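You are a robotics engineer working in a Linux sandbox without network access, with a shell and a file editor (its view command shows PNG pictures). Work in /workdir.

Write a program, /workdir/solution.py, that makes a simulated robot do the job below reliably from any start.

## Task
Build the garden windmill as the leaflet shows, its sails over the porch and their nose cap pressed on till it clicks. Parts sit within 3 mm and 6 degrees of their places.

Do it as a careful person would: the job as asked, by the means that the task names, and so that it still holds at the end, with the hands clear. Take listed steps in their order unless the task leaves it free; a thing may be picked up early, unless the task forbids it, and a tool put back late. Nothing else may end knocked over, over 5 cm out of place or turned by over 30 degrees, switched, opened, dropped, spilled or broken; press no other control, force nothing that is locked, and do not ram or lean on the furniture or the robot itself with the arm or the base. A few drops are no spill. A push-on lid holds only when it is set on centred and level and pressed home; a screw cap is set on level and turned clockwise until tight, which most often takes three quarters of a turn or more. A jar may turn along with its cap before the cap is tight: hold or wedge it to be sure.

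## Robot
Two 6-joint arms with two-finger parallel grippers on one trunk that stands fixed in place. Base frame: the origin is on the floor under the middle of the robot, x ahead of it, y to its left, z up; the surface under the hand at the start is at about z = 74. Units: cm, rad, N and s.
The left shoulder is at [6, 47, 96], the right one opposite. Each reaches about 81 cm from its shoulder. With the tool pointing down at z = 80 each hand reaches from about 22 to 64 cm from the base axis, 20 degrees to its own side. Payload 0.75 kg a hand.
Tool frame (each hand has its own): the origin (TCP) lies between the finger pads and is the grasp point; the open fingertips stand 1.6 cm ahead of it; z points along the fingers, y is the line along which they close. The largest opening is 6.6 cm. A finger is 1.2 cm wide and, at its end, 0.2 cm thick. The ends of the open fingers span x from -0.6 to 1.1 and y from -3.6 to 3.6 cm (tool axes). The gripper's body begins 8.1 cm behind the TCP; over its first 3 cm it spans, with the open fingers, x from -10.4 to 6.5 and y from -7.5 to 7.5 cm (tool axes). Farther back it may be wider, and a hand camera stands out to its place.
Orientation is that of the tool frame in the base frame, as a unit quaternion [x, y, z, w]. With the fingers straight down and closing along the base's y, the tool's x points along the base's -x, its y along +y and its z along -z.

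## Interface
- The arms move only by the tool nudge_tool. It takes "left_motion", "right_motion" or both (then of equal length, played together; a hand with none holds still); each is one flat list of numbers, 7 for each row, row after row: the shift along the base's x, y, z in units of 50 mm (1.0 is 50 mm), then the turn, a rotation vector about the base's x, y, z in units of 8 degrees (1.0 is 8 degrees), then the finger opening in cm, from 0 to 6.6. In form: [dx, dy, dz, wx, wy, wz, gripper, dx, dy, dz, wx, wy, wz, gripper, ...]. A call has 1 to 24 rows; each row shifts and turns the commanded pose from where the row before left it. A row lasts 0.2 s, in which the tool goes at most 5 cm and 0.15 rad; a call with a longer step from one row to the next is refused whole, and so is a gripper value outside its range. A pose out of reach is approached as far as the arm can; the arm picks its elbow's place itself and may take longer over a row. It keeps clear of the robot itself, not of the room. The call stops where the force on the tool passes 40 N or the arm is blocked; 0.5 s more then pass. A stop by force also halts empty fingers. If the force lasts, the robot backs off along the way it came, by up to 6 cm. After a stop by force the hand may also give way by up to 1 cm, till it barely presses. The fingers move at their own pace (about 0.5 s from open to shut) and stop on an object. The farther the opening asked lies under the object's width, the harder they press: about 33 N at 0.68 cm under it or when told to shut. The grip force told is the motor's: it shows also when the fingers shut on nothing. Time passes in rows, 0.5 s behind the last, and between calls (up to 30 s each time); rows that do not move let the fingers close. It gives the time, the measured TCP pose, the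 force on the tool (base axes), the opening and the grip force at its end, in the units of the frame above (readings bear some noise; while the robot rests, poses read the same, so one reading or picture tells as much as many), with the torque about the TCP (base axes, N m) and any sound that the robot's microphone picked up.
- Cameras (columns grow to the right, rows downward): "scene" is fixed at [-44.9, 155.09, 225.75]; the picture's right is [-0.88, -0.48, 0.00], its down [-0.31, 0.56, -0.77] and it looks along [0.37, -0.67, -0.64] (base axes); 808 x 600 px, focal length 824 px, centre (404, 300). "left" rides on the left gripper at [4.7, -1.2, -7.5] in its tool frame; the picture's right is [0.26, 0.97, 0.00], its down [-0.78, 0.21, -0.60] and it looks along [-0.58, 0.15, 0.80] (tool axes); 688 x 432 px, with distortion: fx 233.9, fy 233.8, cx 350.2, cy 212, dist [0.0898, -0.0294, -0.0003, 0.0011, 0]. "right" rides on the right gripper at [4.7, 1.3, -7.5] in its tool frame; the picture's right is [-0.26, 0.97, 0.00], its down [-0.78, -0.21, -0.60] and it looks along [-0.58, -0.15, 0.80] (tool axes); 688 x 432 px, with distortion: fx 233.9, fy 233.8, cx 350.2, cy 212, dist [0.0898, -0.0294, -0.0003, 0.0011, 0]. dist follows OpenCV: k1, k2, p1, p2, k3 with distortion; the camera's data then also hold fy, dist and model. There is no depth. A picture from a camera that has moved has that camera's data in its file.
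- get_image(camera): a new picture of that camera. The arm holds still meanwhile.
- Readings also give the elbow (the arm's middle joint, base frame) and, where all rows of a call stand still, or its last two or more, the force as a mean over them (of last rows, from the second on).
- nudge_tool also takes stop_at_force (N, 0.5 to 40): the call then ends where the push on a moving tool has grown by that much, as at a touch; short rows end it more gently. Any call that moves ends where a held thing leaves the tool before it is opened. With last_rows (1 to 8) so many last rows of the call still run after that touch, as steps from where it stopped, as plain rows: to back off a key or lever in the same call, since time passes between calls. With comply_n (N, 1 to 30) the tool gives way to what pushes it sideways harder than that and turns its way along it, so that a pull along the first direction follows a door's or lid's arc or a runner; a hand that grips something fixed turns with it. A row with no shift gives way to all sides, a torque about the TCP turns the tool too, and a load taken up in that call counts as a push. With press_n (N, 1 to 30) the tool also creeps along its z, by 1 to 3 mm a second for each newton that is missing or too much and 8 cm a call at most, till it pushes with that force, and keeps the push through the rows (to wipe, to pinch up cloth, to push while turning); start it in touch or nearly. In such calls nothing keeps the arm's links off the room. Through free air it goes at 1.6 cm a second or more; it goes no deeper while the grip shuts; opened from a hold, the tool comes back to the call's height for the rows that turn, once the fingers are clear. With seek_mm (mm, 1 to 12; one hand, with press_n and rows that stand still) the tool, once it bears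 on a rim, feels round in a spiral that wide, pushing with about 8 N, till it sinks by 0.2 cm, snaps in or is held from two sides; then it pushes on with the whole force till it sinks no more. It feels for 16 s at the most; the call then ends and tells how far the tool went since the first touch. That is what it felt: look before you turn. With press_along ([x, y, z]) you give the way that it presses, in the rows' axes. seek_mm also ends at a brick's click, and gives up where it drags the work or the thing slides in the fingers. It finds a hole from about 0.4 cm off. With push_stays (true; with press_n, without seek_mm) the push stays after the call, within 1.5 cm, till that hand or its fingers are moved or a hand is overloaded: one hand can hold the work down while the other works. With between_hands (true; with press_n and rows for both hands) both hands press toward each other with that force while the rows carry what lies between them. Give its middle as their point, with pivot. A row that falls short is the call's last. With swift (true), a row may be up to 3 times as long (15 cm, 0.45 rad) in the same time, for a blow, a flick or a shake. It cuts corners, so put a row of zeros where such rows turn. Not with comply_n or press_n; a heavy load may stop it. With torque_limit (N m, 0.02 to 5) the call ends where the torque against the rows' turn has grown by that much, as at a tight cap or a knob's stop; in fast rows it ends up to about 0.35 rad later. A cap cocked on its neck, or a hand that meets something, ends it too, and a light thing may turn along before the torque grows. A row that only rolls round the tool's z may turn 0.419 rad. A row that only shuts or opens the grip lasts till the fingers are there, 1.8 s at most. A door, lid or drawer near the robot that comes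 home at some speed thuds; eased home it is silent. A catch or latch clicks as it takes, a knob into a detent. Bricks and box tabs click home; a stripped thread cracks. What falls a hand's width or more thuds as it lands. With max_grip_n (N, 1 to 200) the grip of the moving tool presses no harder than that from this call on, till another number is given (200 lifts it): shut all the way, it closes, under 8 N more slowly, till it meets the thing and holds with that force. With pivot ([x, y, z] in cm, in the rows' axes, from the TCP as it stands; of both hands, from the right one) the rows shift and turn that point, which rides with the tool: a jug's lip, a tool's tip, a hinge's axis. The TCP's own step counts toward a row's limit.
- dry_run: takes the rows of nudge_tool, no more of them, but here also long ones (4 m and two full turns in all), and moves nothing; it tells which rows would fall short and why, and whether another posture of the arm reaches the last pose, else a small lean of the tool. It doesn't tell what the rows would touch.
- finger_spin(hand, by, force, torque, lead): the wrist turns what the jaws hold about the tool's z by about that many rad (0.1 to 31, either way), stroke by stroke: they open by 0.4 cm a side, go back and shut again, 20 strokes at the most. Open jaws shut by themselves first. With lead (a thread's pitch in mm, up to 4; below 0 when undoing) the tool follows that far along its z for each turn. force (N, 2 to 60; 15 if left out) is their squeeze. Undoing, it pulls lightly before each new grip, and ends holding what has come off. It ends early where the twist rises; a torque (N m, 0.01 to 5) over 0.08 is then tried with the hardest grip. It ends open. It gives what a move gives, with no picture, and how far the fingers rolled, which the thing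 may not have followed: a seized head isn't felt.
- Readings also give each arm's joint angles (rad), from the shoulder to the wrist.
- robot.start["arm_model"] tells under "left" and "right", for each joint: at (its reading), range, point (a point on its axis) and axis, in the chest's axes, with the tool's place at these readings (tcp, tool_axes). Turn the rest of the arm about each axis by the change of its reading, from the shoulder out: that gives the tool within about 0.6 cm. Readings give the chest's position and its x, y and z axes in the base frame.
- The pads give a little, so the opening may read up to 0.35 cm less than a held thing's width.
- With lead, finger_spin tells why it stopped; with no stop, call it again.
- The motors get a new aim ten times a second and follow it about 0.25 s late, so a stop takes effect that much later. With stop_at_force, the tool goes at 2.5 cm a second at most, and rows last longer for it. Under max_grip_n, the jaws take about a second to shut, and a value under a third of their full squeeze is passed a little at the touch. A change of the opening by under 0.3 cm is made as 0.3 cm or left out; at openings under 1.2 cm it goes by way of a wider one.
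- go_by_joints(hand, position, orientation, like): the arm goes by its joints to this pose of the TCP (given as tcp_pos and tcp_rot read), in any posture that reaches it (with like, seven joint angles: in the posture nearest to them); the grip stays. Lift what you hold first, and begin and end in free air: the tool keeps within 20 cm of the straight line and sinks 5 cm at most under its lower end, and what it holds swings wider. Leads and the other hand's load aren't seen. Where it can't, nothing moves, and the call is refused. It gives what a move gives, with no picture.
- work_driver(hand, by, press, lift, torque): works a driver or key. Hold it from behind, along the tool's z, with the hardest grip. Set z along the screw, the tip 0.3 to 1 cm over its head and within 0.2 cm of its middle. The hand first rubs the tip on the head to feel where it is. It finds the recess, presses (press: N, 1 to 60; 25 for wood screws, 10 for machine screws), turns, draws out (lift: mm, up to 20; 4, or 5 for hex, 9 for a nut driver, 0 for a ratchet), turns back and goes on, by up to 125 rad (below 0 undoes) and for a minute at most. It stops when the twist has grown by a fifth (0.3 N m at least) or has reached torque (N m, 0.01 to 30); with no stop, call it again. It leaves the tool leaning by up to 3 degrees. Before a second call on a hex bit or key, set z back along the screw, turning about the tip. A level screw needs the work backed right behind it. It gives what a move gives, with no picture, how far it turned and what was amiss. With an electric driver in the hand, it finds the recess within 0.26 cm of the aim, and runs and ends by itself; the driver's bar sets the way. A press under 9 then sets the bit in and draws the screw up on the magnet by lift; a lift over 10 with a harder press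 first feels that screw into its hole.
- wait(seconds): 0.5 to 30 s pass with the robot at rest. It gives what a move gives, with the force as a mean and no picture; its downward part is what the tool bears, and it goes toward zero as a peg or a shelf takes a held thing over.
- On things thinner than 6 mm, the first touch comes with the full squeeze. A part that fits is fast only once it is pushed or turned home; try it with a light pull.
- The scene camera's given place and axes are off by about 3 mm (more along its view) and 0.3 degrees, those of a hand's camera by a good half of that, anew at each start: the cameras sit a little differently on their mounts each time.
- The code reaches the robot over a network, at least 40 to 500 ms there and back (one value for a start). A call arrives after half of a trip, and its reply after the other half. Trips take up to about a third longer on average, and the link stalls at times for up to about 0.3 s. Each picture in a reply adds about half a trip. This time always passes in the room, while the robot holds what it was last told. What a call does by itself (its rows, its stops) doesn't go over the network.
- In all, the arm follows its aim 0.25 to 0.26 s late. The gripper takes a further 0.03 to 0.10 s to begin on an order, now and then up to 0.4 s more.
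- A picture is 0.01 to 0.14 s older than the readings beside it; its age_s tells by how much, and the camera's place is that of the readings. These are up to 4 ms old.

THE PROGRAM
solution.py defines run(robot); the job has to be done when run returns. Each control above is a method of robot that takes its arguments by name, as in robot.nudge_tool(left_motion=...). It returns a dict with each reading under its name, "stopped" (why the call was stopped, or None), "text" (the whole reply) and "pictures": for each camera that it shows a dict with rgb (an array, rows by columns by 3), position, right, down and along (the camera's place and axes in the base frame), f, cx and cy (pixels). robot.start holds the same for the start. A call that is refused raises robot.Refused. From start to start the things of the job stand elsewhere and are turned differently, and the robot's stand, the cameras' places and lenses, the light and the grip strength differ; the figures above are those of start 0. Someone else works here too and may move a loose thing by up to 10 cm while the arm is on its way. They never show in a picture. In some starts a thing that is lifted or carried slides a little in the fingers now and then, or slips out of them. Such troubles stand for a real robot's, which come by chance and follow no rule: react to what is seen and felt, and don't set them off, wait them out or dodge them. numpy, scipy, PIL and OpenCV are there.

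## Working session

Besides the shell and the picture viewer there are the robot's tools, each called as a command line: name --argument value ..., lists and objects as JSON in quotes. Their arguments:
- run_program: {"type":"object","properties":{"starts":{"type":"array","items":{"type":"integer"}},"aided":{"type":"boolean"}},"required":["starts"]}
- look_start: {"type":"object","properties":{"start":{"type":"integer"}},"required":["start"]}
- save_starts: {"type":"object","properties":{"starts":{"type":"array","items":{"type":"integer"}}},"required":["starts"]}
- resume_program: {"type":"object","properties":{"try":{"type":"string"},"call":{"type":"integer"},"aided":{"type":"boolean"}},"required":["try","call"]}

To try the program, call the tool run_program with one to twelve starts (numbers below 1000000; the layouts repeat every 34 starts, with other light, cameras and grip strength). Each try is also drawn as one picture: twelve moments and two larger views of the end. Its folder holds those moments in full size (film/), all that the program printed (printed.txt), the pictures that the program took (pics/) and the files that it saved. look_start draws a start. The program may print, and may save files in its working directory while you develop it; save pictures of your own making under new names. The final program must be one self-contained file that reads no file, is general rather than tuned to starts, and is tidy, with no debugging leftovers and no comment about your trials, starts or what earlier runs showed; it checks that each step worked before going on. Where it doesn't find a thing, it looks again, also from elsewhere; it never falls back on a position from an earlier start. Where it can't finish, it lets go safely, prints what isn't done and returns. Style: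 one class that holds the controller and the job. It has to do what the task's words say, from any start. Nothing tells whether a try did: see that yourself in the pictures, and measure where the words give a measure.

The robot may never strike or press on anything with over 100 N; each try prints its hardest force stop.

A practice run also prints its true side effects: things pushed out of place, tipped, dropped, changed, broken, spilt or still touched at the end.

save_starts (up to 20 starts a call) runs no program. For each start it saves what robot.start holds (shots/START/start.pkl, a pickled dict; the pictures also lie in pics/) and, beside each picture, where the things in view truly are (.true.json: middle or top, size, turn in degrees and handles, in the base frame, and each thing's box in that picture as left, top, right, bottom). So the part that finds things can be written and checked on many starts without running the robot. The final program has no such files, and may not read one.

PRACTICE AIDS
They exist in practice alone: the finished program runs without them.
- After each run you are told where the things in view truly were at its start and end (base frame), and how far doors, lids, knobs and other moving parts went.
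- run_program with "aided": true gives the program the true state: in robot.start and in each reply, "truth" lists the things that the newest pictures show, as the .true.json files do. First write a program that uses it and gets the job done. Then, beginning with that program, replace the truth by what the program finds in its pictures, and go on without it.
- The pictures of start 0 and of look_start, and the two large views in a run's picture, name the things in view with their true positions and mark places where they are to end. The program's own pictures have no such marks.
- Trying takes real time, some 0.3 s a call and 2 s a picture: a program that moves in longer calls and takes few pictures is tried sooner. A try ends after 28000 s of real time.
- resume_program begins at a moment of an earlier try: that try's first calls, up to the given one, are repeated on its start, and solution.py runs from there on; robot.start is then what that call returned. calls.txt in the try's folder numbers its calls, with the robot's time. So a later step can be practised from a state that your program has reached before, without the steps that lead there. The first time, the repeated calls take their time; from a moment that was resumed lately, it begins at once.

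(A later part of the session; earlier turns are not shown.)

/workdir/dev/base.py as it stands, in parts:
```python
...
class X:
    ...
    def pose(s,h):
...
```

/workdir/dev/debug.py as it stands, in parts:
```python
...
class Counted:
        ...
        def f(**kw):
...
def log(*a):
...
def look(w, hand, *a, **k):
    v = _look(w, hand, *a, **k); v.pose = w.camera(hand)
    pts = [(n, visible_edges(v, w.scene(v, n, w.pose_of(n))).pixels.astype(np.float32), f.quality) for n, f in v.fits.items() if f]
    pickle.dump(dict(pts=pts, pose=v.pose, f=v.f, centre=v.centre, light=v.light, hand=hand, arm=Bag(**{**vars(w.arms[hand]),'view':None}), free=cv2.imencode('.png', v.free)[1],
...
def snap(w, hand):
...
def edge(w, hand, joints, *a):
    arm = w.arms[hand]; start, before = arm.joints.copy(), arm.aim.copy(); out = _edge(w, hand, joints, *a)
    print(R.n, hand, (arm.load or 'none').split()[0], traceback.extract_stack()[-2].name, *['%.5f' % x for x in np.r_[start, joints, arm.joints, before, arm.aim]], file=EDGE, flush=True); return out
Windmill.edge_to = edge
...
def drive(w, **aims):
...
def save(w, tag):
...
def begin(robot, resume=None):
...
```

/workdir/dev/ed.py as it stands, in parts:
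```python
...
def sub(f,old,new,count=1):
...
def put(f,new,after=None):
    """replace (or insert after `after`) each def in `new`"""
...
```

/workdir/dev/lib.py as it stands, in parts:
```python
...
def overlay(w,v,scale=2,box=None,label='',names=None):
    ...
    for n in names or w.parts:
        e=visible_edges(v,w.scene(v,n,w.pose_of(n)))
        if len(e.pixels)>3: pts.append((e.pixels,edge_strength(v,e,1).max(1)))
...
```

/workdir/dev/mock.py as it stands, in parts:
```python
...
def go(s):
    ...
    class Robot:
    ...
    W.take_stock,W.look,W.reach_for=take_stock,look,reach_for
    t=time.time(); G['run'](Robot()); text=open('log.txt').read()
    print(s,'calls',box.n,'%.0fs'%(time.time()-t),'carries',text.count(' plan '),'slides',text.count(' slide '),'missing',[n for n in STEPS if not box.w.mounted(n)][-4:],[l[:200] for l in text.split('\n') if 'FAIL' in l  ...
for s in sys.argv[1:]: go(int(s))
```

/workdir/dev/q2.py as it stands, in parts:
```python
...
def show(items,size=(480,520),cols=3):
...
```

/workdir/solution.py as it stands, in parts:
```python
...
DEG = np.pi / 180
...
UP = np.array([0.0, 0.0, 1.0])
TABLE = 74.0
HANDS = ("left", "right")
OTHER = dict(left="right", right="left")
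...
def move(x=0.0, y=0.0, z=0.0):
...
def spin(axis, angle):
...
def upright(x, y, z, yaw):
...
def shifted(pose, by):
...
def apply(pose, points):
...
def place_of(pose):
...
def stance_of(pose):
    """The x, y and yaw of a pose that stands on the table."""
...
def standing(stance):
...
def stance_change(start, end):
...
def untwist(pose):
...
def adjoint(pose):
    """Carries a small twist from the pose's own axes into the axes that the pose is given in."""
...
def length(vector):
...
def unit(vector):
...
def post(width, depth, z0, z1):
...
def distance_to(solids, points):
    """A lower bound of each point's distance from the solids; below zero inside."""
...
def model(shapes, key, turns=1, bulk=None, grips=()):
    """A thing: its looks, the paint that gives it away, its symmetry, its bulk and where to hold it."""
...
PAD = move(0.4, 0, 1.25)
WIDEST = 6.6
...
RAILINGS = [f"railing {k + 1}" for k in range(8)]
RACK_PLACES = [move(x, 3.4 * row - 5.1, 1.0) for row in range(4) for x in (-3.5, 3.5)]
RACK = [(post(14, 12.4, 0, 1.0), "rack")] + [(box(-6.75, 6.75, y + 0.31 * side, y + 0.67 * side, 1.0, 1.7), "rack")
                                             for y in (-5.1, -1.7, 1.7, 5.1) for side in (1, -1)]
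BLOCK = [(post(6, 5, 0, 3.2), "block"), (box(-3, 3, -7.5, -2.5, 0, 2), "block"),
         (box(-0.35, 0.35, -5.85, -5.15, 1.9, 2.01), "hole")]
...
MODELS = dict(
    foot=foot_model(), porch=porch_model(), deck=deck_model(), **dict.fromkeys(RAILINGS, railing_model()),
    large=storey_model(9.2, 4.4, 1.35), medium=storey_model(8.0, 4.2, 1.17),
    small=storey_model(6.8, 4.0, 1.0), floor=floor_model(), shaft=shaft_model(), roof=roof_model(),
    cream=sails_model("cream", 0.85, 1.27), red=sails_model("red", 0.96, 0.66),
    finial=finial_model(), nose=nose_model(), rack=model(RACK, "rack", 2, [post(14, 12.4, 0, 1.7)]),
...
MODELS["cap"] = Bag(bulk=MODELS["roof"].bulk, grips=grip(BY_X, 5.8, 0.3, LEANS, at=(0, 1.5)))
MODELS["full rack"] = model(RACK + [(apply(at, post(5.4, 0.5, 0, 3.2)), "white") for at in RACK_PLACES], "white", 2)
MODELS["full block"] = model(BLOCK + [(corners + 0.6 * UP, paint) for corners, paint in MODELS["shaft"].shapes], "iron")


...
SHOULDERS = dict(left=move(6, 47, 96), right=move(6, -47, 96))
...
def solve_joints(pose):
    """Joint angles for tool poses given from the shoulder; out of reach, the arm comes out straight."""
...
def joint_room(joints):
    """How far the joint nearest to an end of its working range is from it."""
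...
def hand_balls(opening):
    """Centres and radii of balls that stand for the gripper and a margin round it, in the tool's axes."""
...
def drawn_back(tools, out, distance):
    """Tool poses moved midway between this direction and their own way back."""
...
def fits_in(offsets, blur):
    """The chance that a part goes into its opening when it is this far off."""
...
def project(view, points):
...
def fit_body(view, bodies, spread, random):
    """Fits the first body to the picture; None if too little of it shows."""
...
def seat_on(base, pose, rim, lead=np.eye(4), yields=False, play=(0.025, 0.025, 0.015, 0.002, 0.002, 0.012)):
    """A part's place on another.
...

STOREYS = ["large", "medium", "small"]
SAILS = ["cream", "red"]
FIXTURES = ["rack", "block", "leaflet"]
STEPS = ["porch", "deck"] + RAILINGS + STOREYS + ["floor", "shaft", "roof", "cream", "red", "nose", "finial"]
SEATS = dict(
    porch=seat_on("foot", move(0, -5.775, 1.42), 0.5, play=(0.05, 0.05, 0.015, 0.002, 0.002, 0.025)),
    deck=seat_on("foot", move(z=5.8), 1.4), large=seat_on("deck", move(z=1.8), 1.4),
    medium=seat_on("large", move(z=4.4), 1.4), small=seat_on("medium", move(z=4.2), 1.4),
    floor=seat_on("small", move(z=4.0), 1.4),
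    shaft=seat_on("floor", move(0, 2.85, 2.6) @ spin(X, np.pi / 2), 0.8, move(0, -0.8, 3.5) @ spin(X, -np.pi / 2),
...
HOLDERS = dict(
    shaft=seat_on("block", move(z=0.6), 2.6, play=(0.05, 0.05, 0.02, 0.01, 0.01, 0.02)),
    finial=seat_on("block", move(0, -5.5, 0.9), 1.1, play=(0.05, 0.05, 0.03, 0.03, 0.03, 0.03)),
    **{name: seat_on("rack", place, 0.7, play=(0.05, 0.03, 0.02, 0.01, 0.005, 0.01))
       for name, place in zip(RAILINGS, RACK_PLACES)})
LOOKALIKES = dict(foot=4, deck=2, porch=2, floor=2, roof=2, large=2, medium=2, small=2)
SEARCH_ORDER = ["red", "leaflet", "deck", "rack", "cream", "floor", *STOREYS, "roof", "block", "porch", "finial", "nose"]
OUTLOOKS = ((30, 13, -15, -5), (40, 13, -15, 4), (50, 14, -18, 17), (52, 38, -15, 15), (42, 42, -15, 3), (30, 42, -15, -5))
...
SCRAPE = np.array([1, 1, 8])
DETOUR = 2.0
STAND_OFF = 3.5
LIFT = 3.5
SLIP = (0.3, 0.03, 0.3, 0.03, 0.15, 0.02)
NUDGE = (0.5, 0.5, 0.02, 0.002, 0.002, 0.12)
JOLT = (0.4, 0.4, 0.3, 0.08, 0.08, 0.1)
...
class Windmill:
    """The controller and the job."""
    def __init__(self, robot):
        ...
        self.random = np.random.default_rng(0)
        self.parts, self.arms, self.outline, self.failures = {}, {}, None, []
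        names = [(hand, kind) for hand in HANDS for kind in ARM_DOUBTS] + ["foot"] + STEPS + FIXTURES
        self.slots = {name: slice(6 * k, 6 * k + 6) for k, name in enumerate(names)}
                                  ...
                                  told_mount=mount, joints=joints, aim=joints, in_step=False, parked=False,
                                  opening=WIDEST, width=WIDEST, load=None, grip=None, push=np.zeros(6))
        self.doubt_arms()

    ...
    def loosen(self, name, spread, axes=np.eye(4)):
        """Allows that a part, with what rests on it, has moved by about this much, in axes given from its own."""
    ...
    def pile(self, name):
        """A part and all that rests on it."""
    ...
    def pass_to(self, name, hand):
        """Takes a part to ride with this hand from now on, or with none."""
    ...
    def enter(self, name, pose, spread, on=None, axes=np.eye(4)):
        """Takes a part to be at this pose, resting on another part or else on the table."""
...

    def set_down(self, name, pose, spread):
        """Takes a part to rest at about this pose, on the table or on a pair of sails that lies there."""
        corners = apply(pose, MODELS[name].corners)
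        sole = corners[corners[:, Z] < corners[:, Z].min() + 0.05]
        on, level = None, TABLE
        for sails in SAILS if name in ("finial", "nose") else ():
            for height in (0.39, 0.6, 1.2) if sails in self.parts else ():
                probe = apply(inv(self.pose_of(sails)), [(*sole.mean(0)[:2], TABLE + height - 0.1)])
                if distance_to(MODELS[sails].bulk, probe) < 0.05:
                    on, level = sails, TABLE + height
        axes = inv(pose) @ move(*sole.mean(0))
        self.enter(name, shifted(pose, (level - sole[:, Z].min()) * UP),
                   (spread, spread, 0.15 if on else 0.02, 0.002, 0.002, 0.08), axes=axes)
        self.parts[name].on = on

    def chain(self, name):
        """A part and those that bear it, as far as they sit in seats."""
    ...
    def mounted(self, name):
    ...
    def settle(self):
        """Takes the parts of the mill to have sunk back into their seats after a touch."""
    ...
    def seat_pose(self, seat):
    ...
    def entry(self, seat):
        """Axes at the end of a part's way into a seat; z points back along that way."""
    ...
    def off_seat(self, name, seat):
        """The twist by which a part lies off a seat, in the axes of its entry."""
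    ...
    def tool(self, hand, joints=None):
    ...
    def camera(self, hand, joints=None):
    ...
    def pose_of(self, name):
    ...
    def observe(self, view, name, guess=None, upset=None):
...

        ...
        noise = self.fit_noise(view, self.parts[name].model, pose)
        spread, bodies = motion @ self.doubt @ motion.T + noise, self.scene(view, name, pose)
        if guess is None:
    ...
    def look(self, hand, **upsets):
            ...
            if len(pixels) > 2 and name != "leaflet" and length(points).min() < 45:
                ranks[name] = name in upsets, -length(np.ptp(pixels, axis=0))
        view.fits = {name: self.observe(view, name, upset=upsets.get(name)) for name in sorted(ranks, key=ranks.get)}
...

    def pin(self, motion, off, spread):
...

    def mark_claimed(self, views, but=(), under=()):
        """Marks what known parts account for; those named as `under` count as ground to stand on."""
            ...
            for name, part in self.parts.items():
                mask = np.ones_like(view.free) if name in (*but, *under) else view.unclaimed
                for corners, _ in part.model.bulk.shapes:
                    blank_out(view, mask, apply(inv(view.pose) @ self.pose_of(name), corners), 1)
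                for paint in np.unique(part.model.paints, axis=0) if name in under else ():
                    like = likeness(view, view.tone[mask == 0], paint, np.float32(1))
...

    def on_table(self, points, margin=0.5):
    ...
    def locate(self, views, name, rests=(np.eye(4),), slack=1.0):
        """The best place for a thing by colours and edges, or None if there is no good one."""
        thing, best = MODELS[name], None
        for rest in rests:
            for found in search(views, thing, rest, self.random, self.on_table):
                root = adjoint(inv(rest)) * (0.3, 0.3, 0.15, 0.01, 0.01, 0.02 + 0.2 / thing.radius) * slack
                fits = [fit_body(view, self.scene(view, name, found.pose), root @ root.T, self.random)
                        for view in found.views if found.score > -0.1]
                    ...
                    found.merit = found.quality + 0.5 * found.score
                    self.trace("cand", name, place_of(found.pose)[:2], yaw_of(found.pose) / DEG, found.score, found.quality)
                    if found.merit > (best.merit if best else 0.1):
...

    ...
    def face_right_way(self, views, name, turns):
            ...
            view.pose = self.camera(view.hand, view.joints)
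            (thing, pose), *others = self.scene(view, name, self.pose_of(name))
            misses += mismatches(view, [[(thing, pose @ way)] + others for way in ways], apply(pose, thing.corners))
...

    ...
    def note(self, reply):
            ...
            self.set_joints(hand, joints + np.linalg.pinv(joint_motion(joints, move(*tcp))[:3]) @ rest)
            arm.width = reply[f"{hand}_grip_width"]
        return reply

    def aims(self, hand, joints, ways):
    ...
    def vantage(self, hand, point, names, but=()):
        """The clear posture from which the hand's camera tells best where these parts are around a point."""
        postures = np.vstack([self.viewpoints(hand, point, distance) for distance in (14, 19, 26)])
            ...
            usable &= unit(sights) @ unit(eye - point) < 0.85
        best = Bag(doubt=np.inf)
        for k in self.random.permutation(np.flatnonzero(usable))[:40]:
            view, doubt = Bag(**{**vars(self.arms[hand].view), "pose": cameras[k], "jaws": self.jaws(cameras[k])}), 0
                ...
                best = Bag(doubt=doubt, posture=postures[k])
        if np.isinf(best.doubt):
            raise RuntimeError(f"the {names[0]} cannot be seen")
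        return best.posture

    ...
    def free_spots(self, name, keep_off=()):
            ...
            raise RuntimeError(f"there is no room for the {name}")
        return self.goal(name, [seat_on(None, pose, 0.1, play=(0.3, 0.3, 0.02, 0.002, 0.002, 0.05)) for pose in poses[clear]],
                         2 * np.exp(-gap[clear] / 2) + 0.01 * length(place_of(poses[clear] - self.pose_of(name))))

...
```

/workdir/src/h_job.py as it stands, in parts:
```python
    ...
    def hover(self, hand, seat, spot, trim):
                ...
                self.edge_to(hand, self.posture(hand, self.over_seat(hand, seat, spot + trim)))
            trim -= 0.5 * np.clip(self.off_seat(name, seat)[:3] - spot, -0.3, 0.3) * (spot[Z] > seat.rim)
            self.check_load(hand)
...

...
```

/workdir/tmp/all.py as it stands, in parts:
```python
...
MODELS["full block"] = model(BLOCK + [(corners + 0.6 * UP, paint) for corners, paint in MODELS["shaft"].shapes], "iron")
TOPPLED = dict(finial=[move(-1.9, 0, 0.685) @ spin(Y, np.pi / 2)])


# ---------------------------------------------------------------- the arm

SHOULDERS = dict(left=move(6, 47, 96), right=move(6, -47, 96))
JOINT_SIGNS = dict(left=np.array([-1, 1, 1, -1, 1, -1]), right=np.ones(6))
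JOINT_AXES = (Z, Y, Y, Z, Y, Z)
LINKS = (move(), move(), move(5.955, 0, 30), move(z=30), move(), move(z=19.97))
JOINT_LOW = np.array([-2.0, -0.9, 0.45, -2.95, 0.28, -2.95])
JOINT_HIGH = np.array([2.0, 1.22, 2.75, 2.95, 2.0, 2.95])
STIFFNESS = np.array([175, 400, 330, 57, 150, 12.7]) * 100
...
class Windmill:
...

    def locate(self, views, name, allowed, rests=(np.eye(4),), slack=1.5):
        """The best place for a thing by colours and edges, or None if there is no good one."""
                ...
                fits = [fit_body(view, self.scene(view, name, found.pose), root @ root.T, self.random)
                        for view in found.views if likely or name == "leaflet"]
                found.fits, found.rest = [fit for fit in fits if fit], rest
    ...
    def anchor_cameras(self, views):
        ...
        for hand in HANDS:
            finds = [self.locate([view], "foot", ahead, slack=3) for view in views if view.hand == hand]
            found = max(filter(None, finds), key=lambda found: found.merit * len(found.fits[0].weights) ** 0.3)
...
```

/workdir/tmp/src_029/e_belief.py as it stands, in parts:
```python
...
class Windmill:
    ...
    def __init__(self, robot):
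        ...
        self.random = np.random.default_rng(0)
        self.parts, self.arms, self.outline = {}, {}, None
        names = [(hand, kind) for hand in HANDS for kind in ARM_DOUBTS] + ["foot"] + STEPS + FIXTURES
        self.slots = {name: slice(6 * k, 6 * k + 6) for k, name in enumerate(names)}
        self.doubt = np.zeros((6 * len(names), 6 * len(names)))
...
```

View /workdir/tmp/a.png

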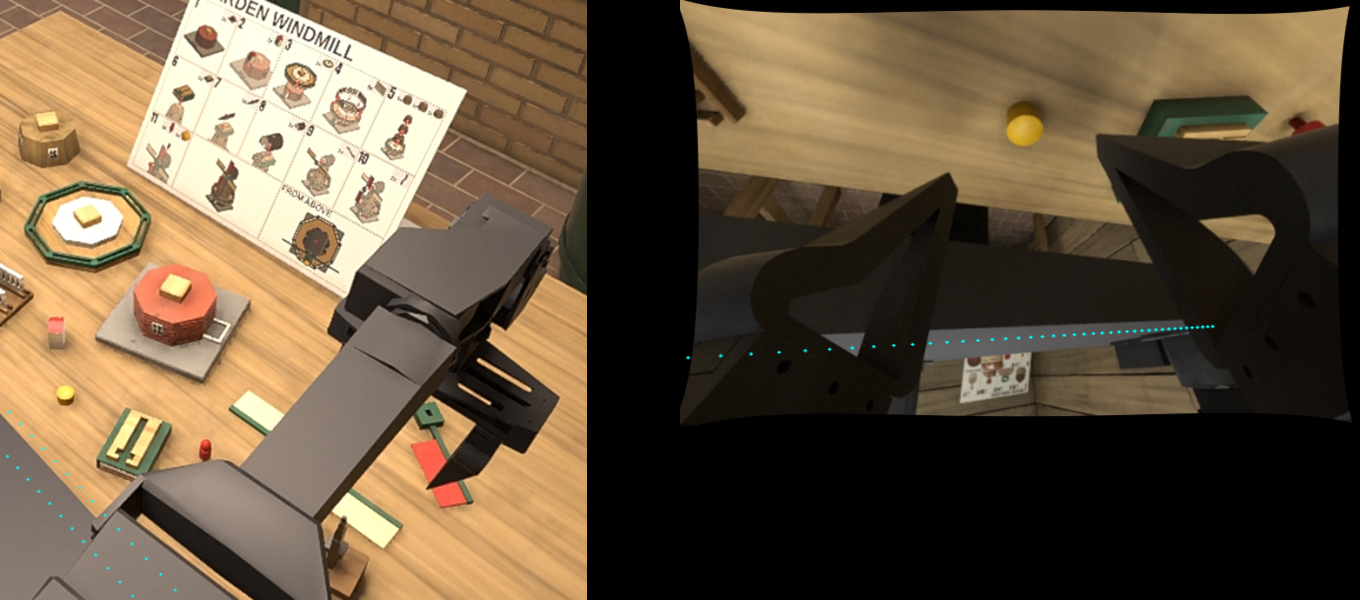

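```bash
cd /workdir/dev
python - <<'EOF'
from ed import *
sub('b_models','''MODELS["full rack"] = model(RACK + [(apply(at, post(5.4, 0.5, 0, 3.2)), "white") for at in RACK_PLACES], "white", 2)
MODELS["full block"] = model(BLOCK + [(corners + 0.6 * UP, paint) for corners, paint in MODELS["shaft"].shapes], "iron")
''','')
sub('b_models','''TOPPLED = dict(finial=[move(-1.9, 0, 0.685) @ spin(Y, np.pi / 2)])
''','''TOPPLED = dict(finial=[move(-1.9, 0, 0.685) @ spin(Y, np.pi / 2)])


def laden(name, seats):
    """One model for a thing and the parts that sit on it in these seats."""
    poses, shapes = {name: np.eye(4)}, list(MODELS[name].shapes)
    for other, seat in seats.items():
        poses[other], thing = poses[seat.on] @ seat.pose, MODELS[other]
        shapes += [(apply(poses[other], corners), paint) for corners, paint in (thing.bulk if other in RAILINGS else thing).shapes]
    return model(shapes, thing.key) if seats else MODELS[name]
''')
sub('e_belief','''def locate(self, views, name, allowed,''','''def locate(self, views, thing, allowed,''')
sub('e_belief','''        thing, best = MODELS[name], None
        for rest in rests:''','''        best = None
        for rest in rests:''')
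sub('e_belief','''fit_body(view, self.scene(view, name, found.pose), root''','''fit_body(view, self.scene(view, thing, found.pose), root''')
sub('e_belief','''if likely or name == "leaflet"]''','''if likely or thing is MODELS["leaflet"]]''')
sub('e_belief','''self.trace("cand", name,''','''self.trace("cand", thing.key,''')
sub('e_belief','self.locate([view], "foot", ahead','self.locate([view], MODELS["foot"], ahead')
put('e_belief','''
    def scene(self, view, thing, pose, but=None):
        """A thing at this pose and, behind it in the list, the parts that may overlap it in the picture."""
        into = inv(view.pose)
        bodies = [(thing, into @ pose)]
        bodies += [(part.model, into @ self.pose_of(name)) for name, part in self.parts.items() if name != but]
        bodies += view.jaws
        boxes = [project(view, apply(at, solids.corners)) for solids, at in bodies]
        return [body for body, corners in zip(bodies, boxes)
                if (corners.min(0) <= boxes[0].max(0)).all() and (corners.max(0) >= boxes[0].min(0)).all()]

    def scene_of(self, view, name):
        return self.scene(view, MODELS[name], self.pose_of(name), name)

    def discover(self, views, name, allowed):
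        """Looks for a thing in the pictures and enters it anew, with whatever sits on it."""
        seats = {other: seat for other, seat in HOLDERS.items() if seat.on == name and other != "finial"}
        known = dict(self.parts)
        if name in known:
            seats = {other: known[other].seat for other in self.pile(name)[1:] if self.chain(other)[-1] == name}
        self.parts = {other: part for other, part in known.items() if other not in (name, *seats)}
        self.mark_claimed(views, under=SAILS if name in ("finial", "nose") else ())
        found = self.locate(views, laden(name, seats), allowed, [np.eye(4), *TOPPLED.get(name, [])],
                            6 if name == "leaflet" else 1.5)
        self.parts = known
        if found:
            self.set_down(name, found.pose, 3 if name == "leaflet" else 0.3)
            if name in LOOKALIKES and not seats:
                self.face_right_way(found.views, name, LOOKALIKES[name])
            for other, seat in seats.items():
                self.seat(other, seat)
            self.learn_from(found.views, [name, *seats])
        return found
''')
sub('e_belief','self.scene(view, name, pose)','self.scene_of(view, name)')
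sub('e_belief','self.scene(view, name, self.pose_of(name))','self.scene_of(view, name)')
sub('g_plan','self.scene(view, name, pose)','self.scene_of(view, name)')
sub('/workdir/dev/debug.py','w.scene(v, n, w.pose_of(n))','w.scene_of(v, n)')
sub('/workdir/dev/lib.py','w.scene(v,n,w.pose_of(n))','w.scene_of(v,n)')
sub('e_belief','''ranks[name] = name in upsets, -length''','''ranks[name] = bool(upsets.keys() & self.chain(name)), name not in upsets, -length''')
sub('e_belief','def mark_claimed(self, views, but=(), under=()):','def mark_claimed(self, views, under=()):')
sub('e_belief','if name in (*but, *under) else','if name in under else')
sub('e_belief','''        self.parts, self.arms, self.outline, self.failures = {}, {}, None, []
''','''        self.parts, self.arms, self.outline = {}, {}, None
        self.unsure, self.failures, self.sited, self.snapped = [], [], False, False
''')
sub('e_belief','load=None, grip=None,','load=None, grip=None, origin=None,')
put('e_belief','''
    def set_down(self, name, pose, spread):
        """Takes a part to rest at about this pose, on the table or on or against a pair of sails that lies there."""
        corners = apply(pose, MODELS[name].corners)
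        sole = corners[corners[:, Z] < corners[:, Z].min() + 0.05]
        on, level, heights = None, 0, np.array([0.39, 0.6, 1.2])
        for sails in self.parts.keys() & SAILS if name in ("finial", "nose") else ():
            probes = np.r_[sole.mean(0)[:2], TABLE - 0.1] + np.outer(heights, UP)
            away = distance_to(MODELS[sails].bulk, apply(inv(self.pose_of(sails)), probes))
            if away.min() < 1.5:
                on, level = sails, max(level, *heights * (away < 0.05))
        self.enter(name, shifted(pose, (TABLE + level - sole[:, Z].min()) * UP),
                   (spread, spread, 0.2 if on else 0.02, 0.002, 0.002, 0.08), axes=inv(pose) @ move(*sole.mean(0)))
        self.parts[name].on = on
''')
put('e_belief','''
    def entered(self, name, seat):
        """Whether a part is at least part of the way into a seat."""
        off = self.off_seat(name, seat)
        return length(off[:2]) < 0.5 and length(off[3:]) < 0.2 and -0.5 < off[Z] < seat.rim + 0.4

    def upset_of(self, name):
        """The part at the bottom of those that bear this one, and how it may have been disturbed."""
        base = self.chain(name)[-1]
        level = inv(self.pose_of(base)) @ move(*place_of(self.pose_of(base)))
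        return {base: (JOLT if self.parts[base].on else NUDGE, level)}
''','off_seat')
sub('f_motion','''            arm.width = reply[f"{hand}_grip_width"]
''','''            arm.width = reply[f"{hand}_grip_width"]
            self.snapped |= arm.load == "nose" and any(sound in reply["text"] for sound in ("snap", "click"))
''')
sub('g_plan','''        best = Bag(doubt=np.inf)
''','''        best = Bag(doubt=np.inf, posture=None)
''')
sub('g_plan','''        if np.isinf(best.doubt):
            raise RuntimeError(f"the {names[0]} cannot be seen")
''','')
sub('g_plan','tells best where these parts are around a point."""','tells best where these parts are around a point, if any."""')
put('g_plan','''
    def source(self, name, skew=0):
        """The station where a part lies, to be gripped askew by this angle; after failures, chance has a say in the grip."""
        station = self.station(name, self.pose_of(name) @ MODELS[name].likes @ spin(Z, skew))
        station.table += self.random.random((2, 1, len(station.thing.grips))) * 0.5 * self.failures.count(name)
        return station
''')
sub('g_plan','''[seat_on(None, pose, 0.1, play=(0.3, 0.3, 0.02, 0.002, 0.002, 0.05)) for pose in poses[clear]],''','''[spot_at(pose) for pose in poses[clear]],''')
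sub('e_belief','''STOREYS = [''','''def spot_at(pose):
    return seat_on(None, pose, 0.1, play=(0.3, 0.3, 0.02, 0.002, 0.002, 0.05))


STOREYS = [''')
open('/workdir/src/h_job.py','w').write('''
    # ------------------------------------------------------------ finding parts

    def survey(self):
        """Pictures of the whole table from both hands; after the first time, from other places."""
        views = []
        for x, y, heading, pitch in OUTLOOKS + self.random.uniform((-5, 0, -25, -8), (0, 4, 25, 0)) * bool(self.parts or self.failures):
            for hand, side in zip(HANDS, (1, -1)):
                tools = upright(x, side * y, np.array([106, 115]), side * heading * DEG) @ spin(Y, np.pi - pitch * DEG)
                postures = solve_joints(inv(SHOULDERS[hand]) @ tools)
                usable = (joint_room(postures) > 0) & (self.clearance(hand, postures, hand_balls(WIDEST), self.obstacles()) > 2)
                if usable.any():
                    self.travel(hand, postures[usable.argmax()])
                    views.append(self.snap(hand))
        return views

    def take_stock(self):
        views = self.survey()
        self.anchor_cameras(views)
        for name in SEARCH_ORDER:
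            found = self.discover(views, name, self.on_table)
            if name != "leaflet" and (not found or found.merit < 0.45):
                self.unsure.append(name)
        self.learn_from(views, [name for name in self.parts if name != "leaflet"])
        for name in self.parts.keys() & LOOKALIKES:
            self.face_right_way(views, name, LOOKALIKES[name])

    def nearer_hand(self, point):
        """The hand nearer to a point, after the other one has made room."""
        hand = HANDS[int(point[Y] < 0)]
        self.park(OTHER[hand])
        return hand

    def look_around(self, point):
        """Pictures of a place from above, each with the camera turned another way."""
        hand, views = self.nearer_hand(point), []
        postures = self.viewpoints(hand, point, 28)
        cameras = self.camera(hand, postures)
        merits = unit(place_of(cameras) - point)[:, Z]
        for _ in range(min(3, len(postures))):
            best = merits.argmax()
            self.travel(hand, postures[best])
            views.append(self.snap(hand))
            merits = np.minimum(merits, 0.6 * length(cameras[:, :3, X] - cameras[best, :3, X]))
        return views

    def review(self, name):
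        """Looks at a part from several sides; gives whether it is still there."""
        point, eyes, score = apply(self.pose_of(name), [MODELS[name].middle])[0], [], 0
        hand = self.nearer_hand(point)
        while len(eyes) < 3 and abs(score) < 2 and (posture := self.vantage(hand, point, [name], eyes)) is not None:
            self.travel(hand, posture)
            view = self.look(hand, **self.upset_of(name))
            eyes.append(place_of(view.pose))
            score += 1 if name in view.found else -1
        self.trace("review", name, score)
        return score > 0

    def find(self, name):
        """Looks for a part where it should be, then round that place, then all over the table."""
        if name in self.parts:
            if self.review(name):
                return
            base = self.chain(name)[-1]
            name = base if base != name and not self.review(base) else name
            last = np.r_[place_of(self.pose_of(name))[:2], TABLE]
            self.unsure += [other for other in self.pile(name)[1:] if not self.parts[other].seat]
            if self.discover(self.look_around(last), name, lambda points: self.on_table(points) & (length(points - last) < 25)):
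                return
        if not self.discover(self.survey(), name, self.on_table):
            raise RuntimeError(f"the {name} is nowhere to be seen")

    # ------------------------------------------------------------ handling parts

    def holds(self, hand):
        arm = self.arms[hand]
        return arm.load and arm.width > arm.grip.width - 0.35

    def check_load(self, hand):
        """Sees how the part lies in the fingers now, also through the other hand's camera if that stands by.

        Gives the parts that were seen.
        """
        name, pad = self.arms[hand].load, inv(self.hold(hand)) @ PAD
        self.loosen(name, (0.01, 0.003, 0.01, 0.003 / self.arms[hand].grip.width, 0.005, 0.001), pad)
        if not self.holds(hand):
            raise RuntimeError(f"the {name} has left the hand")
        return {seen for eye in (hand, OTHER[hand]) if not self.arms[eye].parked
                for seen in self.look(eye, **{name: (SLIP, pad)}).found}

    def reach_for(self, name, hand, grip):
        """Brings the open jaws round a part, looking at it on the way."""
        arm, upsets = self.arms[hand], self.upset_of(name)
        self.travel(hand, self.posture(hand, drawn_back(self.pose_of(name) @ grip.pose, UP, STAND_OFF)))
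        for base, (spread, axes) in upsets.items():
            self.loosen(base, np.multiply(spread, 0.1), axes)
        if name not in self.look(hand, **upsets).found:
            raise RuntimeError(f"the {name} is not where it was")
        arm.grip, arm.opening = grip, grip.opening
        self.glide(hand, drawn_back(self.pose_of(name) @ grip.pose, UP, 1.0))
        self.edge_to(hand, self.posture(hand, self.pose_of(name) @ grip.pose))
        self.look(hand)
        self.trace("at grip", untwist(inv(self.pose_of(name) @ grip.pose @ PAD) @ self.tool(hand) @ PAD))

    def shut(self, name, hand):
        """Shuts the jaws and checks by their opening that they have met the part."""
        arm = self.arms[hand]
        self.set_jaws(hand, 0)
        if not -0.35 < arm.width - arm.grip.width < 0.2 + 3 * abs(arm.grip.skew):
            raise RuntimeError(f"the jaws missed the {name}")

    def take(self, name, hand, grip):
        """Grips a part, which the jaws centre and square up between them."""
        arm, part = self.arms[hand], self.parts[name]
        self.reach_for(name, hand, grip)
        arm.origin = spot_at(part.pose)
        if part.seat:
            arm.origin = Bag(**{**vars(part.seat), "pose": inv(self.pose_of(part.on)) @ part.pose})
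        self.shut(name, hand)
        base = part.on
        self.pass_to(name, hand)
        if base in FIXTURES + SAILS:
            self.loosen(base, (0.1, 0.1, 0.005, 0.001, 0.001, 0.015))
        if grip.skew:
            part.pose = part.pose @ spin(Z, grip.skew - np.copysign(cocking(grip, arm.width), grip.skew))
            self.loosen(name, JOLT)
            return self.check_load(hand)
        pad = grip.pose @ PAD
        self.loosen(name, (0.03, 0.2, 0.03, 0.05, 0.01, 0.05), pad)
        motion = np.zeros((6, len(self.doubt)))
        motion[:, self.slots[name]] = adjoint(inv(pad))
        motion[:, self.slots[hand, "mount"]] = adjoint(inv(part.pose @ pad))
        self.pin(motion, untwist(inv(PAD) @ self.hold(hand) @ pad), (9, 0.04, 9, 0.005 + 0.03 / grip.width, 9, 0.008))

    def over_seat(self, hand, seat, offset):
        """The tool's pose that holds its part so far off a seat, in the axes of its entry."""
        return shifted(self.seat_pose(seat), self.entry(seat)[:3, :3] @ offset) @ inv(self.hold(hand))

    def watch(self, hand, seat):
        """Brings the other hand's camera to where it sees the held part meet its seat."""
        posture = self.vantage(OTHER[hand], place_of(self.entry(seat)), [self.arms[hand].load, seat.on])
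        if posture is not None:
            self.travel(OTHER[hand], posture)
            if not self.check_load(hand) & set(self.chain(seat.on)):
                self.unsure.append(seat.on)
                raise RuntimeError(f"the {seat.on} is not where it was")

    def hover(self, hand, seat, spot, trim):
        """Holds the part still at a spot off the seat, and learns by how much the aim has to be trimmed for that."""
        name = self.arms[hand].load
        for _ in range(4):
            if spot[Z] > seat.rim:
                self.poise(hand, self.over_seat(hand, seat, spot + trim), 0.5 * self.entry(seat)[:3, Z])
            else:
                self.edge_to(hand, self.posture(hand, self.over_seat(hand, seat, spot + trim)))
            trim -= 0.5 * np.clip(self.off_seat(name, seat)[:3] - spot, -0.3, 0.3) * (spot[Z] > seat.rim)
            self.check_load(hand)
            off = self.off_seat(name, seat)
            self.trace("hover", spot, off, trim)
            if (np.abs(off - np.r_[spot, 0, 0, 0]) < np.add(seat.play, (0.03, 0.03, 0.13, 0.02, 0.02, 0.01))).all():
                return

    def lower(self, hand, seat, spot, trim):
        """Feels toward the seat in short steps, which press only lightly, till the part stops or its base gives way."""
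        name, start, stalls = self.arms[hand].load, self.entry(seat), 0
        off = self.off_seat(name, seat)
        while stalls < 2 and off[Z] > (0.08 if seat.yields else -0.6):
            aside = spot[:2] if off[Z] > min(seat.rim, 1.2) - 0.25 else off[:2]
            offset = np.r_[aside, off[Z] - (0.25 if seat.yields else 0.35) - 0.15 * stalls]
            self.edge_to(hand, self.posture(hand, self.over_seat(hand, seat, offset + trim)))
            if seat.yields and self.off_seat(name, seat)[Z] < seat.rim - 0.15:
                for base in self.chain(seat.on):
                    self.loosen(base, (0.015, 0.015, 0.04, 0.01, 0.01, 0.005))
                self.check_load(hand)
            before, off = off, self.off_seat(name, seat)
            stalls = stalls + 1 if before[Z] - off[Z] < 0.1 else 0
            self.trace("lower", off, place_of(inv(start) @ self.entry(seat)))
            if place_of(inv(start) @ self.entry(seat))[Z] < -0.3:
                break
        return off

    def insert(self, hand, seat):
        """Offers the held part to its seat, each time where the opening most likely is, till it is in."""
        name, trim = self.arms[hand].load, np.zeros(3)
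        height = min(self.off_seat(name, seat)[Z] + 0.3, seat.rim + 0.25)
        guesses = self.random.normal(size=(500, 2)) * self.random.choice([0.05, 0.1, 0.16], (500, 1))
        guesses[0] = 0
        weights = np.ones(len(guesses))
        for attempt in range(14):
            if seat.on and attempt in (2, 8):
                self.watch(hand, seat)
            spot = np.r_[guesses[(fits_in(guesses[:, None] - guesses, 0.03) @ weights).argmax() * (attempt > 2)], height]
            self.hover(hand, seat, spot, trim)
            off = self.lower(hand, seat, spot, trim)
            if off[Z] <= -0.6 and seat.on:
                break
            if off[Z] < (0.45 if name == "nose" or not seat.on else 0.25):
                return
            weights *= 1 - 0.8 * fits_in(guesses - off[:2], 0.02)
            height = min(off[Z] + 0.4, seat.rim + 0.25)
            self.settle()
            self.edge_to(hand, self.posture(hand, self.over_seat(hand, seat, np.r_[off[:2], height] + trim)), True)
        self.unsure += self.chain(seat.on)[:1]
        raise RuntimeError(f"the {name} does not go in")

    def press_home(self, hand):
        """Presses the nose on till it clicks, while the other hand holds the cap against it."""
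        other, along = OTHER[hand], -self.entry(SEATS["nose"])[:3, Z]
        plan = self.backing(self.pose_of("roof"), self.obstacles())[HANDS.index(hand)]
        if not plan:
            raise RuntimeError("no hand can hold the cap")
        self.reach_for("roof", other, plan.grip)
        self.shut("roof", other)
        homes, trims = {side: self.tool(side) for side in HANDS}, dict.fromkeys(HANDS, 0)
        force, rise = 0.0, 2.0
        for turn in range(60):
            gone = {side: place_of(self.tool(side) - homes[side]) for side in HANDS}
            sunk = (gone[hand] - gone[other]) @ along
            self.trace("press", force, sunk, gone[hand] @ self.pose_of("roof")[:3, :3], gone[other] @ self.pose_of("roof")[:3, :3])
            if rise < 0 and force == 0:
                break
            steady = max(length(gone[other]), length(gone[hand] - sunk * along)) < 0.3
            force, aims = max(0.0, force + rise * (steady or rise < 0)), {}
            for side, sign in ((hand, 1), (other, -1)):
                self.arms[side].push[:3] = sign * force * along
                due = self.posture(side, shifted(homes[side], along * sunk * (sign > 0)))
                miss = due - self.arms[side].joints
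                trims[side] += 0.5 * (miss - np.clip(miss, -0.002, 0.002))
                aims[side] = [self.aims(side, due, 0) + trims[side]]
            reply = self.drive(**aims)
            if self.snapped or turn > 35 or max(length(reply[f"{side}_wrist_force"]) for side in HANDS) > 34:
                rise = -6.0
        self.let_go(other, UP)

    def let_go(self, hand, out):
        arm = self.arms[hand]
        if arm.load:
            self.pass_to(arm.load, None)
        arm.push[:] = 0
        self.set_aim(hand, self.aims(hand, arm.joints, 0))
        self.set_jaws(hand, arm.grip.opening)
        self.glide(hand, drawn_back(self.tool(hand), out, STAND_OFF))
        self.set_jaws(hand, WIDEST)
        arm.grip = None

    def confirm(self, hand, name, seat):
        """Sees whether a part that has been let go sits in its seat."""
        self.settle()
        self.enter(name, self.seat_pose(seat), np.add(seat.play, (0.07, 0.07, 0.12, 0.02, 0.02, 0.02)), seat.on, seat.lead)
        found = name in self.look(hand, **{name: (JOLT, seat.lead)}).found
        if not self.arms[OTHER[hand]].parked:
            found |= name in self.look(OTHER[hand]).found
        self.trace("left", name, found, self.off_seat(name, seat))
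        if not (found and self.sits(name, seat) or self.review(name) and self.sits(name, seat)):
            raise RuntimeError(f"the {name} does not sit right")
        self.parts[name].seat = seat if seat.on else None

    def sits(self, name, seat):
        off = self.off_seat(name, seat)
        if seat is SEATS["nose"]:
            return self.snapped
        return not seat.on or length(off[:3]) < 0.25 and length(off[3:5 if name == "finial" else 6]) < 5 * DEG

    def deliver(self, hand, seat):
        """Takes the held part into a seat and leaves it there."""
        name = self.arms[hand].load
        if not self.entered(name, seat):
            out = self.entry(SEATS[name])[:3, Z] if self.entered(name, SEATS[name]) else UP
            self.glide(hand, shifted(self.tool(hand), LIFT * out), 0.7)
            self.park(OTHER[hand])
            self.check_load(hand)
            self.trace("held", self.arms[hand].width, untwist(inv(PAD) @ self.hold(hand) @ self.arms[hand].grip.pose @ PAD))
            self.travel(hand, self.posture(hand, self.over_seat(hand, seat, (seat.rim + 2) * UP)), 2.5)
            if seat.on not in self.check_load(hand) - {"shaft"} | {None}:
                self.watch(hand, seat)
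            self.glide(hand, self.over_seat(hand, seat, (seat.rim + 1) * UP))
        self.insert(hand, seat)
        if seat is SEATS["nose"] and not self.snapped:
            self.press_home(hand)
        self.let_go(hand, self.entry(seat)[:3, Z])
        self.confirm(hand, name, seat)

    def carry(self, name, stations):
        """Takes a part on the first leg of a way through these stations; gives whether there is such a way."""
        for skew in np.array([0] if stations[0].seats[0].on else [0, 12, -12, 22, -22, 32, -32]) * DEG:
            plan = self.choose(self.source(name, skew), *stations)
            if plan:
                grip, seat = plan.grip, stations[0].seats[plan.end]
                self.trace("plan", name, "to", seat.on, "skew", skew, plan.hand, plan.cost, grip.width, grip.pose[Z, X])
                if skew:
                    grip = Bag(pose=spin(Z, skew) @ grip.pose, width=grip.width, skew=skew, opening=WIDEST)
                self.park(OTHER[plan.hand])
                if not self.entered(name, seat):
                    self.relabel(name, MODELS[name].likes[plan.start])
                self.unsure.append(name)
                self.take(name, plan.hand, grip)
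                self.deliver(plan.hand, seat)
                self.unsure.remove(name)
                return True
        return False

    def set_aside(self, name, keep_off=()):
        """Takes a part, and first what lies on it, to a place where it is out of the way."""
        for top in self.pile(name)[::-1]:
            if not self.carry(top, [self.free_spots(top, keep_off)]):
                raise RuntimeError(f"no hand can take the {top} away")

    def advance(self, name):
        """Takes a part to its seat or, where no grip allows that, to a place from which one does."""
        for top in self.pile(name)[1:]:
            self.set_aside(top)
        goal = self.goal(name, [SEATS[name]])
        for side, plan in enumerate(self.backing(self.pose_of("roof"), self.obstacles()) if name == "nose" else ()):
            goal.table[side] += plan.cost if plan else np.inf
        if not any(self.carry(name, [self.free_spots(name) for _ in range(relays)] + [goal]) for relays in range(3)):
            raise RuntimeError(f"no hand can take the {name} to its place")

    def slide_foot(self, there):
        """Drags the foot by its peg toward a stance, as far as one grip allows. It is too heavy to lift."""
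        here = stance_of(self.pose_of("foot"))
        change = stance_change(here, there)
        change /= max(1, np.ceil(abs(change[2]) / 0.7))
        change[2] += np.clip(0.3 * change[2], -0.15, 0.15)
        station = self.station("foot", standing(here + np.linspace(0, change, int(length(change * SCRAPE) / 1.2) + 2)))
        while True:
            counts = np.isfinite(station.table).cumprod(1).sum(1)
            costs = np.where(np.isfinite(station.table), station.table, 0).max(1) - counts
            side, number = divmod(costs.argmin(), costs.shape[1])
            if counts[side, number] < 2:
                raise RuntimeError("no hand can slide the foot")
            if all(self.has_room(station, side, k, number) for k in range(counts[side, number])):
                break
        hand, grip = HANDS[side], station.thing.grips[number]
        self.park(OTHER[hand])
        self.unsure.append("foot")
        self.reach_for("foot", hand, grip)
        self.shut("foot", hand)
        self.arms[hand].push[[0, 1, 5]] = DRAG * unit(change * SCRAPE) * SCRAPE
        self.follow(hand, self.posture(hand, station.tools[1:counts[side, number], number]), 1.2)
        stance = stance_of(self.tool(hand) @ inv(grip.pose))
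        stance[2] -= np.copysign(cocking(grip, self.arms[hand].width), change[2])
        self.trace("slide", here, change, stance_change(here, stance), self.arms[hand].width, untwist(inv(standing(stance)) @ self.tool(hand) @ inv(grip.pose))[2:])
        self.enter("foot", standing(stance), NUDGE)
        self.let_go(hand, UP)
        if "foot" not in self.look(hand, **self.upset_of("foot")).found:
            raise RuntimeError("the foot is not where it was left")
        self.trace("slid", stance_change(here, stance_of(self.pose_of("foot"))))
        self.unsure.remove("foot")

    def place_foot(self):
        """Slides the foot to where the hands can reach all seats, after clearing its way."""
        for _ in range(4):
            site = self.site()
            self.trace("site", stance_of(self.pose_of("foot")), site.legs, site.blockers, site.cost)
            if not site.legs:
                break
            for name in sorted(site.blockers, key=lambda name: len(self.pile(name))):
                self.set_aside(name, site.way[::3])
            for leg in np.repeat(site.legs, 8, axis=0):
                if length(stance_change(stance_of(self.pose_of("foot")), leg) * SCRAPE) > 1.2:
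                    self.slide_foot(leg)
        self.sited = True

    # ------------------------------------------------------------ the whole job

    def free_hands(self):
        """Puts back what the hands hold and takes them away from whatever they touch."""
        for hand, arm in sorted(self.arms.items(), key=lambda item: bool(item[1].load)):
            if self.holds(hand) and arm.origin and not (arm.load == "nose" and self.entered("nose", SEATS["nose"])):
                origin, arm.origin = arm.origin, None
                self.deliver(hand, origin)
            elif arm.grip:
                self.let_go(hand, -self.tool(hand)[:3, Z])

    def inspect(self):
        """Looks the mill over from both sides, and takes a closer look at each loose fitting that isn't seen."""
        point, seen = place_of(self.pose_of("deck")), set()
        for hand in HANDS:
            self.park(OTHER[hand])
            posture = self.vantage(hand, point, [name for name in FITTINGS if name not in seen])
            if posture is not None:
                self.travel(hand, posture)
                seen.update(self.look(hand).found)
        self.trace("unseen", set(STEPS) - seen)
        for name in FITTINGS:
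            if name not in seen:
                self.find(name)

    def steps_left(self):
        """What is still to be mounted, in the leaflet's order; of the railings, the farthest from the rack come first."""
        left = [name for name in STEPS if not self.mounted(name)]
        if left and left[0] in RAILINGS:
            rack = place_of(self.pose_of("rack"))
            left.sort(key=lambda name: -length(place_of(self.seat_pose(SEATS[name])) - rack) if name in RAILINGS else 0)
        return left

    def build(self):
        """Works through the steps; after trouble it frees the hands, finds the parts again and goes on."""
        step, inspected = "survey", False
        while self.failures.count(step) < PATIENCE:
            try:
                self.free_hands()
                if self.outline is None:
                    self.take_stock()
                elif self.unsure:
                    self.find(self.unsure[0])
                    self.unsure.pop(0)
                elif not self.sited:
                    step = "foot"
                    self.place_foot()
                elif self.snapped and not self.mounted("nose"):
                    self.seat("nose", SEATS["nose"])
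                elif self.steps_left():
                    step, inspected = self.steps_left()[0], False
                    self.advance(step)
                elif not inspected:
                    self.inspect()
                    inspected = True
                else:
                    break
            except (RuntimeError, self.robot.Refused) as trouble:
                print(f"Trouble with the {step}: {trouble}.")
                self.failures.append(step)
        self.leave()

    def leave(self):
        """Lets go, takes the hands clear and tells how far the job has got."""
        for _ in range(3):
            try:
                self.free_hands()
                for hand in HANDS:
                    self.park(hand)
                break
            except (RuntimeError, self.robot.Refused) as trouble:
                print(f"Trouble in taking the hands clear: {trouble}.")
        left = self.steps_left()
        print(f"Not done: {', '.join(left)}." if left else "The windmill is built and its nose cap has clicked.")


def run(robot):
    Windmill(robot).build()
''')
sub('e_belief','DETOUR = 2.0','DRAG = 8.0\nPATIENCE = 8\nDETOUR = 2.0')
sub('e_belief','STEPS = [','FITTINGS = ["porch", "finial"] + RAILINGS\nSTEPS = [')
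EOF
cat ../tmp/det.txt
```

```text
10 6.7 ['no block']
```

```bash
cd /workdir/dev; python - <<'EOF'
from ed import *
sub('/workdir/dev/debug.py',"np.r_[start, joints, arm.joints, before, arm.aim]]","np.r_[start, joints, arm.joints, before, arm.aim, R.last[hand + '_wrist_force'], R.last[hand + '_moment']]]")
open('/workdir/dev/full.py','w').write('''
_advance = Windmill.advance
def advance(w, n): save(w, n); return _advance(w, n)
Windmill.advance = advance
_place = Windmill.place_foot
def place(w): save(w, 'site'); return _place(w)
Windmill.place_foot = place
import builtins
def print(*a, **k):
    if 'file' not in k: log('TROUBLE' if 'Trouble' in a[0] else 'NOTE', *a, [f.name for f in traceback.extract_tb(__import__('sys').exc_info()[2])][2:])
    if 'file' in k or 'Trouble' not in a[0]: builtins.print(*a, **k)
def run(robot):
    w = begin(robot)
    try: w.build()
    except Exception as e: log('FAIL', e, traceback.format_exc()[-900:])
    save(w, 'end')
''')
sub('/workdir/dev/mock.py',"t=time.time(); G['run'](Robot())","import io,contextlib\n    t=time.time()\n    with contextlib.redirect_stdout(io.StringIO()): G['run'](Robot())\n    pass")
sub('/workdir/dev/mock.py',"[l[:200] for l in text.split('\\n') if 'FAIL' in l or 'TROUBLE' in l or 'Error' in l][:4]","[l[:170] for l in text.split('\\n') if 'FAIL' in l or 'TROUBLE' in l or 'Error' in l][:2],text.count('TROUBLE')")
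EOF
sleep 200; cat ../tmp/det.txt
```

```text
10 6.7 ['no block']
18 7.2 ['porch [ 0.2 -0.3  0. ] -180']
23 6.8 ['no nose']
22 7.4 ['porch [ 0.8 -0.5 -0. ] -58']
28 6.9 ['lying']
red      [0.7  0.36 0.53] worst [ 0.6   0.29  0.45 33.  ] [ 0.62  0.33  0.46 25.  ] false [ 0.33  0.01  0.32 13.  ] [0.34 0.03 0.32 8.  ]
leaflet  [0.98 0.44 0.78] worst [ 0.63  0.31  0.48 28.  ] [ 0.7   0.45  0.48 26.  ] false [ 1.11  0.56  0.83 31.  ] [ 1.12  0.6   0.82 15.  ]
deck     [0.56 0.31 0.41] worst [0.41 0.23 0.3  7.  ] [0.47 0.24 0.35 9.  ] false [ 0.1  -0.03  0.11  1.  ] [0.17 0.   0.17 9.  ]
rack     [0.72 0.38 0.53] worst [0.56 0.29 0.42 0.  ] [ 0.57  0.21  0.47 24.  ] false [0.13 0.07 0.09 3.  ] [ 0.27  0.08  0.23 32.  ]
cream    [0.82 0.38 0.64] worst [ 0.75  0.35  0.57 25.  ] [ 0.77  0.3   0.62 10.  ] false [ 0.33  0.08  0.29 23.  ] [0.4  0.18 0.3  6.  ]
floor    [0.63 0.23 0.52] worst [ 0.54  0.17  0.45 25.  ] [0.54 0.12 0.49 6.  ] false [0.17 0.08 0.13 9.  ] [ 0.18  0.04  0.16 33.  ]
large    [0.73 0.24 0.61] worst [ 0.6  0.2  0.5 12. ] [ 0.63  0.24  0.51 25.  ] false [0.39 0.23 0.28 5.  ] [ 0.41  0.17  0.32 33.  ]
medium   [0.74 0.25 0.62] worst [0.62 0.17 0.54 7.  ] [0.65 0.21 0.55 0.  ] false [0.41 0.19 0.32 3.  ] [0.43 0.22 0.31 5.  ]
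small    [0.74 0.26 0.59] worst [0.62 0.22 0.51 0.  ] [ 0.63  0.23  0.51 24.  ] false [0.22 0.13 0.16 5.  ] [ 0.29  0.29  0.14 16.  ]
roof     [0.77 0.45 0.54] worst [0.14 0.19 0.04 6.  ] [ 0.61  0.36  0.43 27.  ] false [0.29 0.34 0.12 4.  ] [ 0.33  0.27  0.19 31.  ]
block    [0.56 0.22 0.46] worst [0.46 0.18 0.37 6.  ] [ 0.46  0.18  0.38 23.  ] false [0.15 0.01 0.15 7.  ] [ 0.23  0.1   0.18 11.  ]
porch    [0.61 0.29 0.48] worst [ 0.3   0.25  0.18 22.  ] [0.34 0.13 0.27 0.  ] false [ 0.24  0.13  0.18 31.  ] [ 0.27  0.    0.27 15.  ]
finial   [0.58 0.33 0.42] worst [0.38 0.2  0.28 3.  ] [0.39 0.14 0.31 6.  ] false [ 0.19 -0.06  0.22 31.  ] [ 0.23 -0.06  0.26 24.  ]
nose     [0.62 0.32 0.47] worst [ 0.32 -0.03  0.34  0.  ] [ 0.46  0.17  0.38 29.  ] false [0.09 0.   0.09 7.  ] [ 0.12  0.01  0.12 21.  ]
foot [(31, 3), (58, 1), (71, 8)] deck [(161, 8), (162, 4), (183, 22)] porch [(1, 18), (2, 22), (5, 0)] floor [(172, 11), (228, 3), (230, 6)] roof [(1, 4), (1, 27), (2, 5)] large [(133, 22), (135, 13), (140, 14)] medium [(125, 2), (134, 1), (144, 3)] small [(111, 17), (114, 27), (119, 9)] 
```

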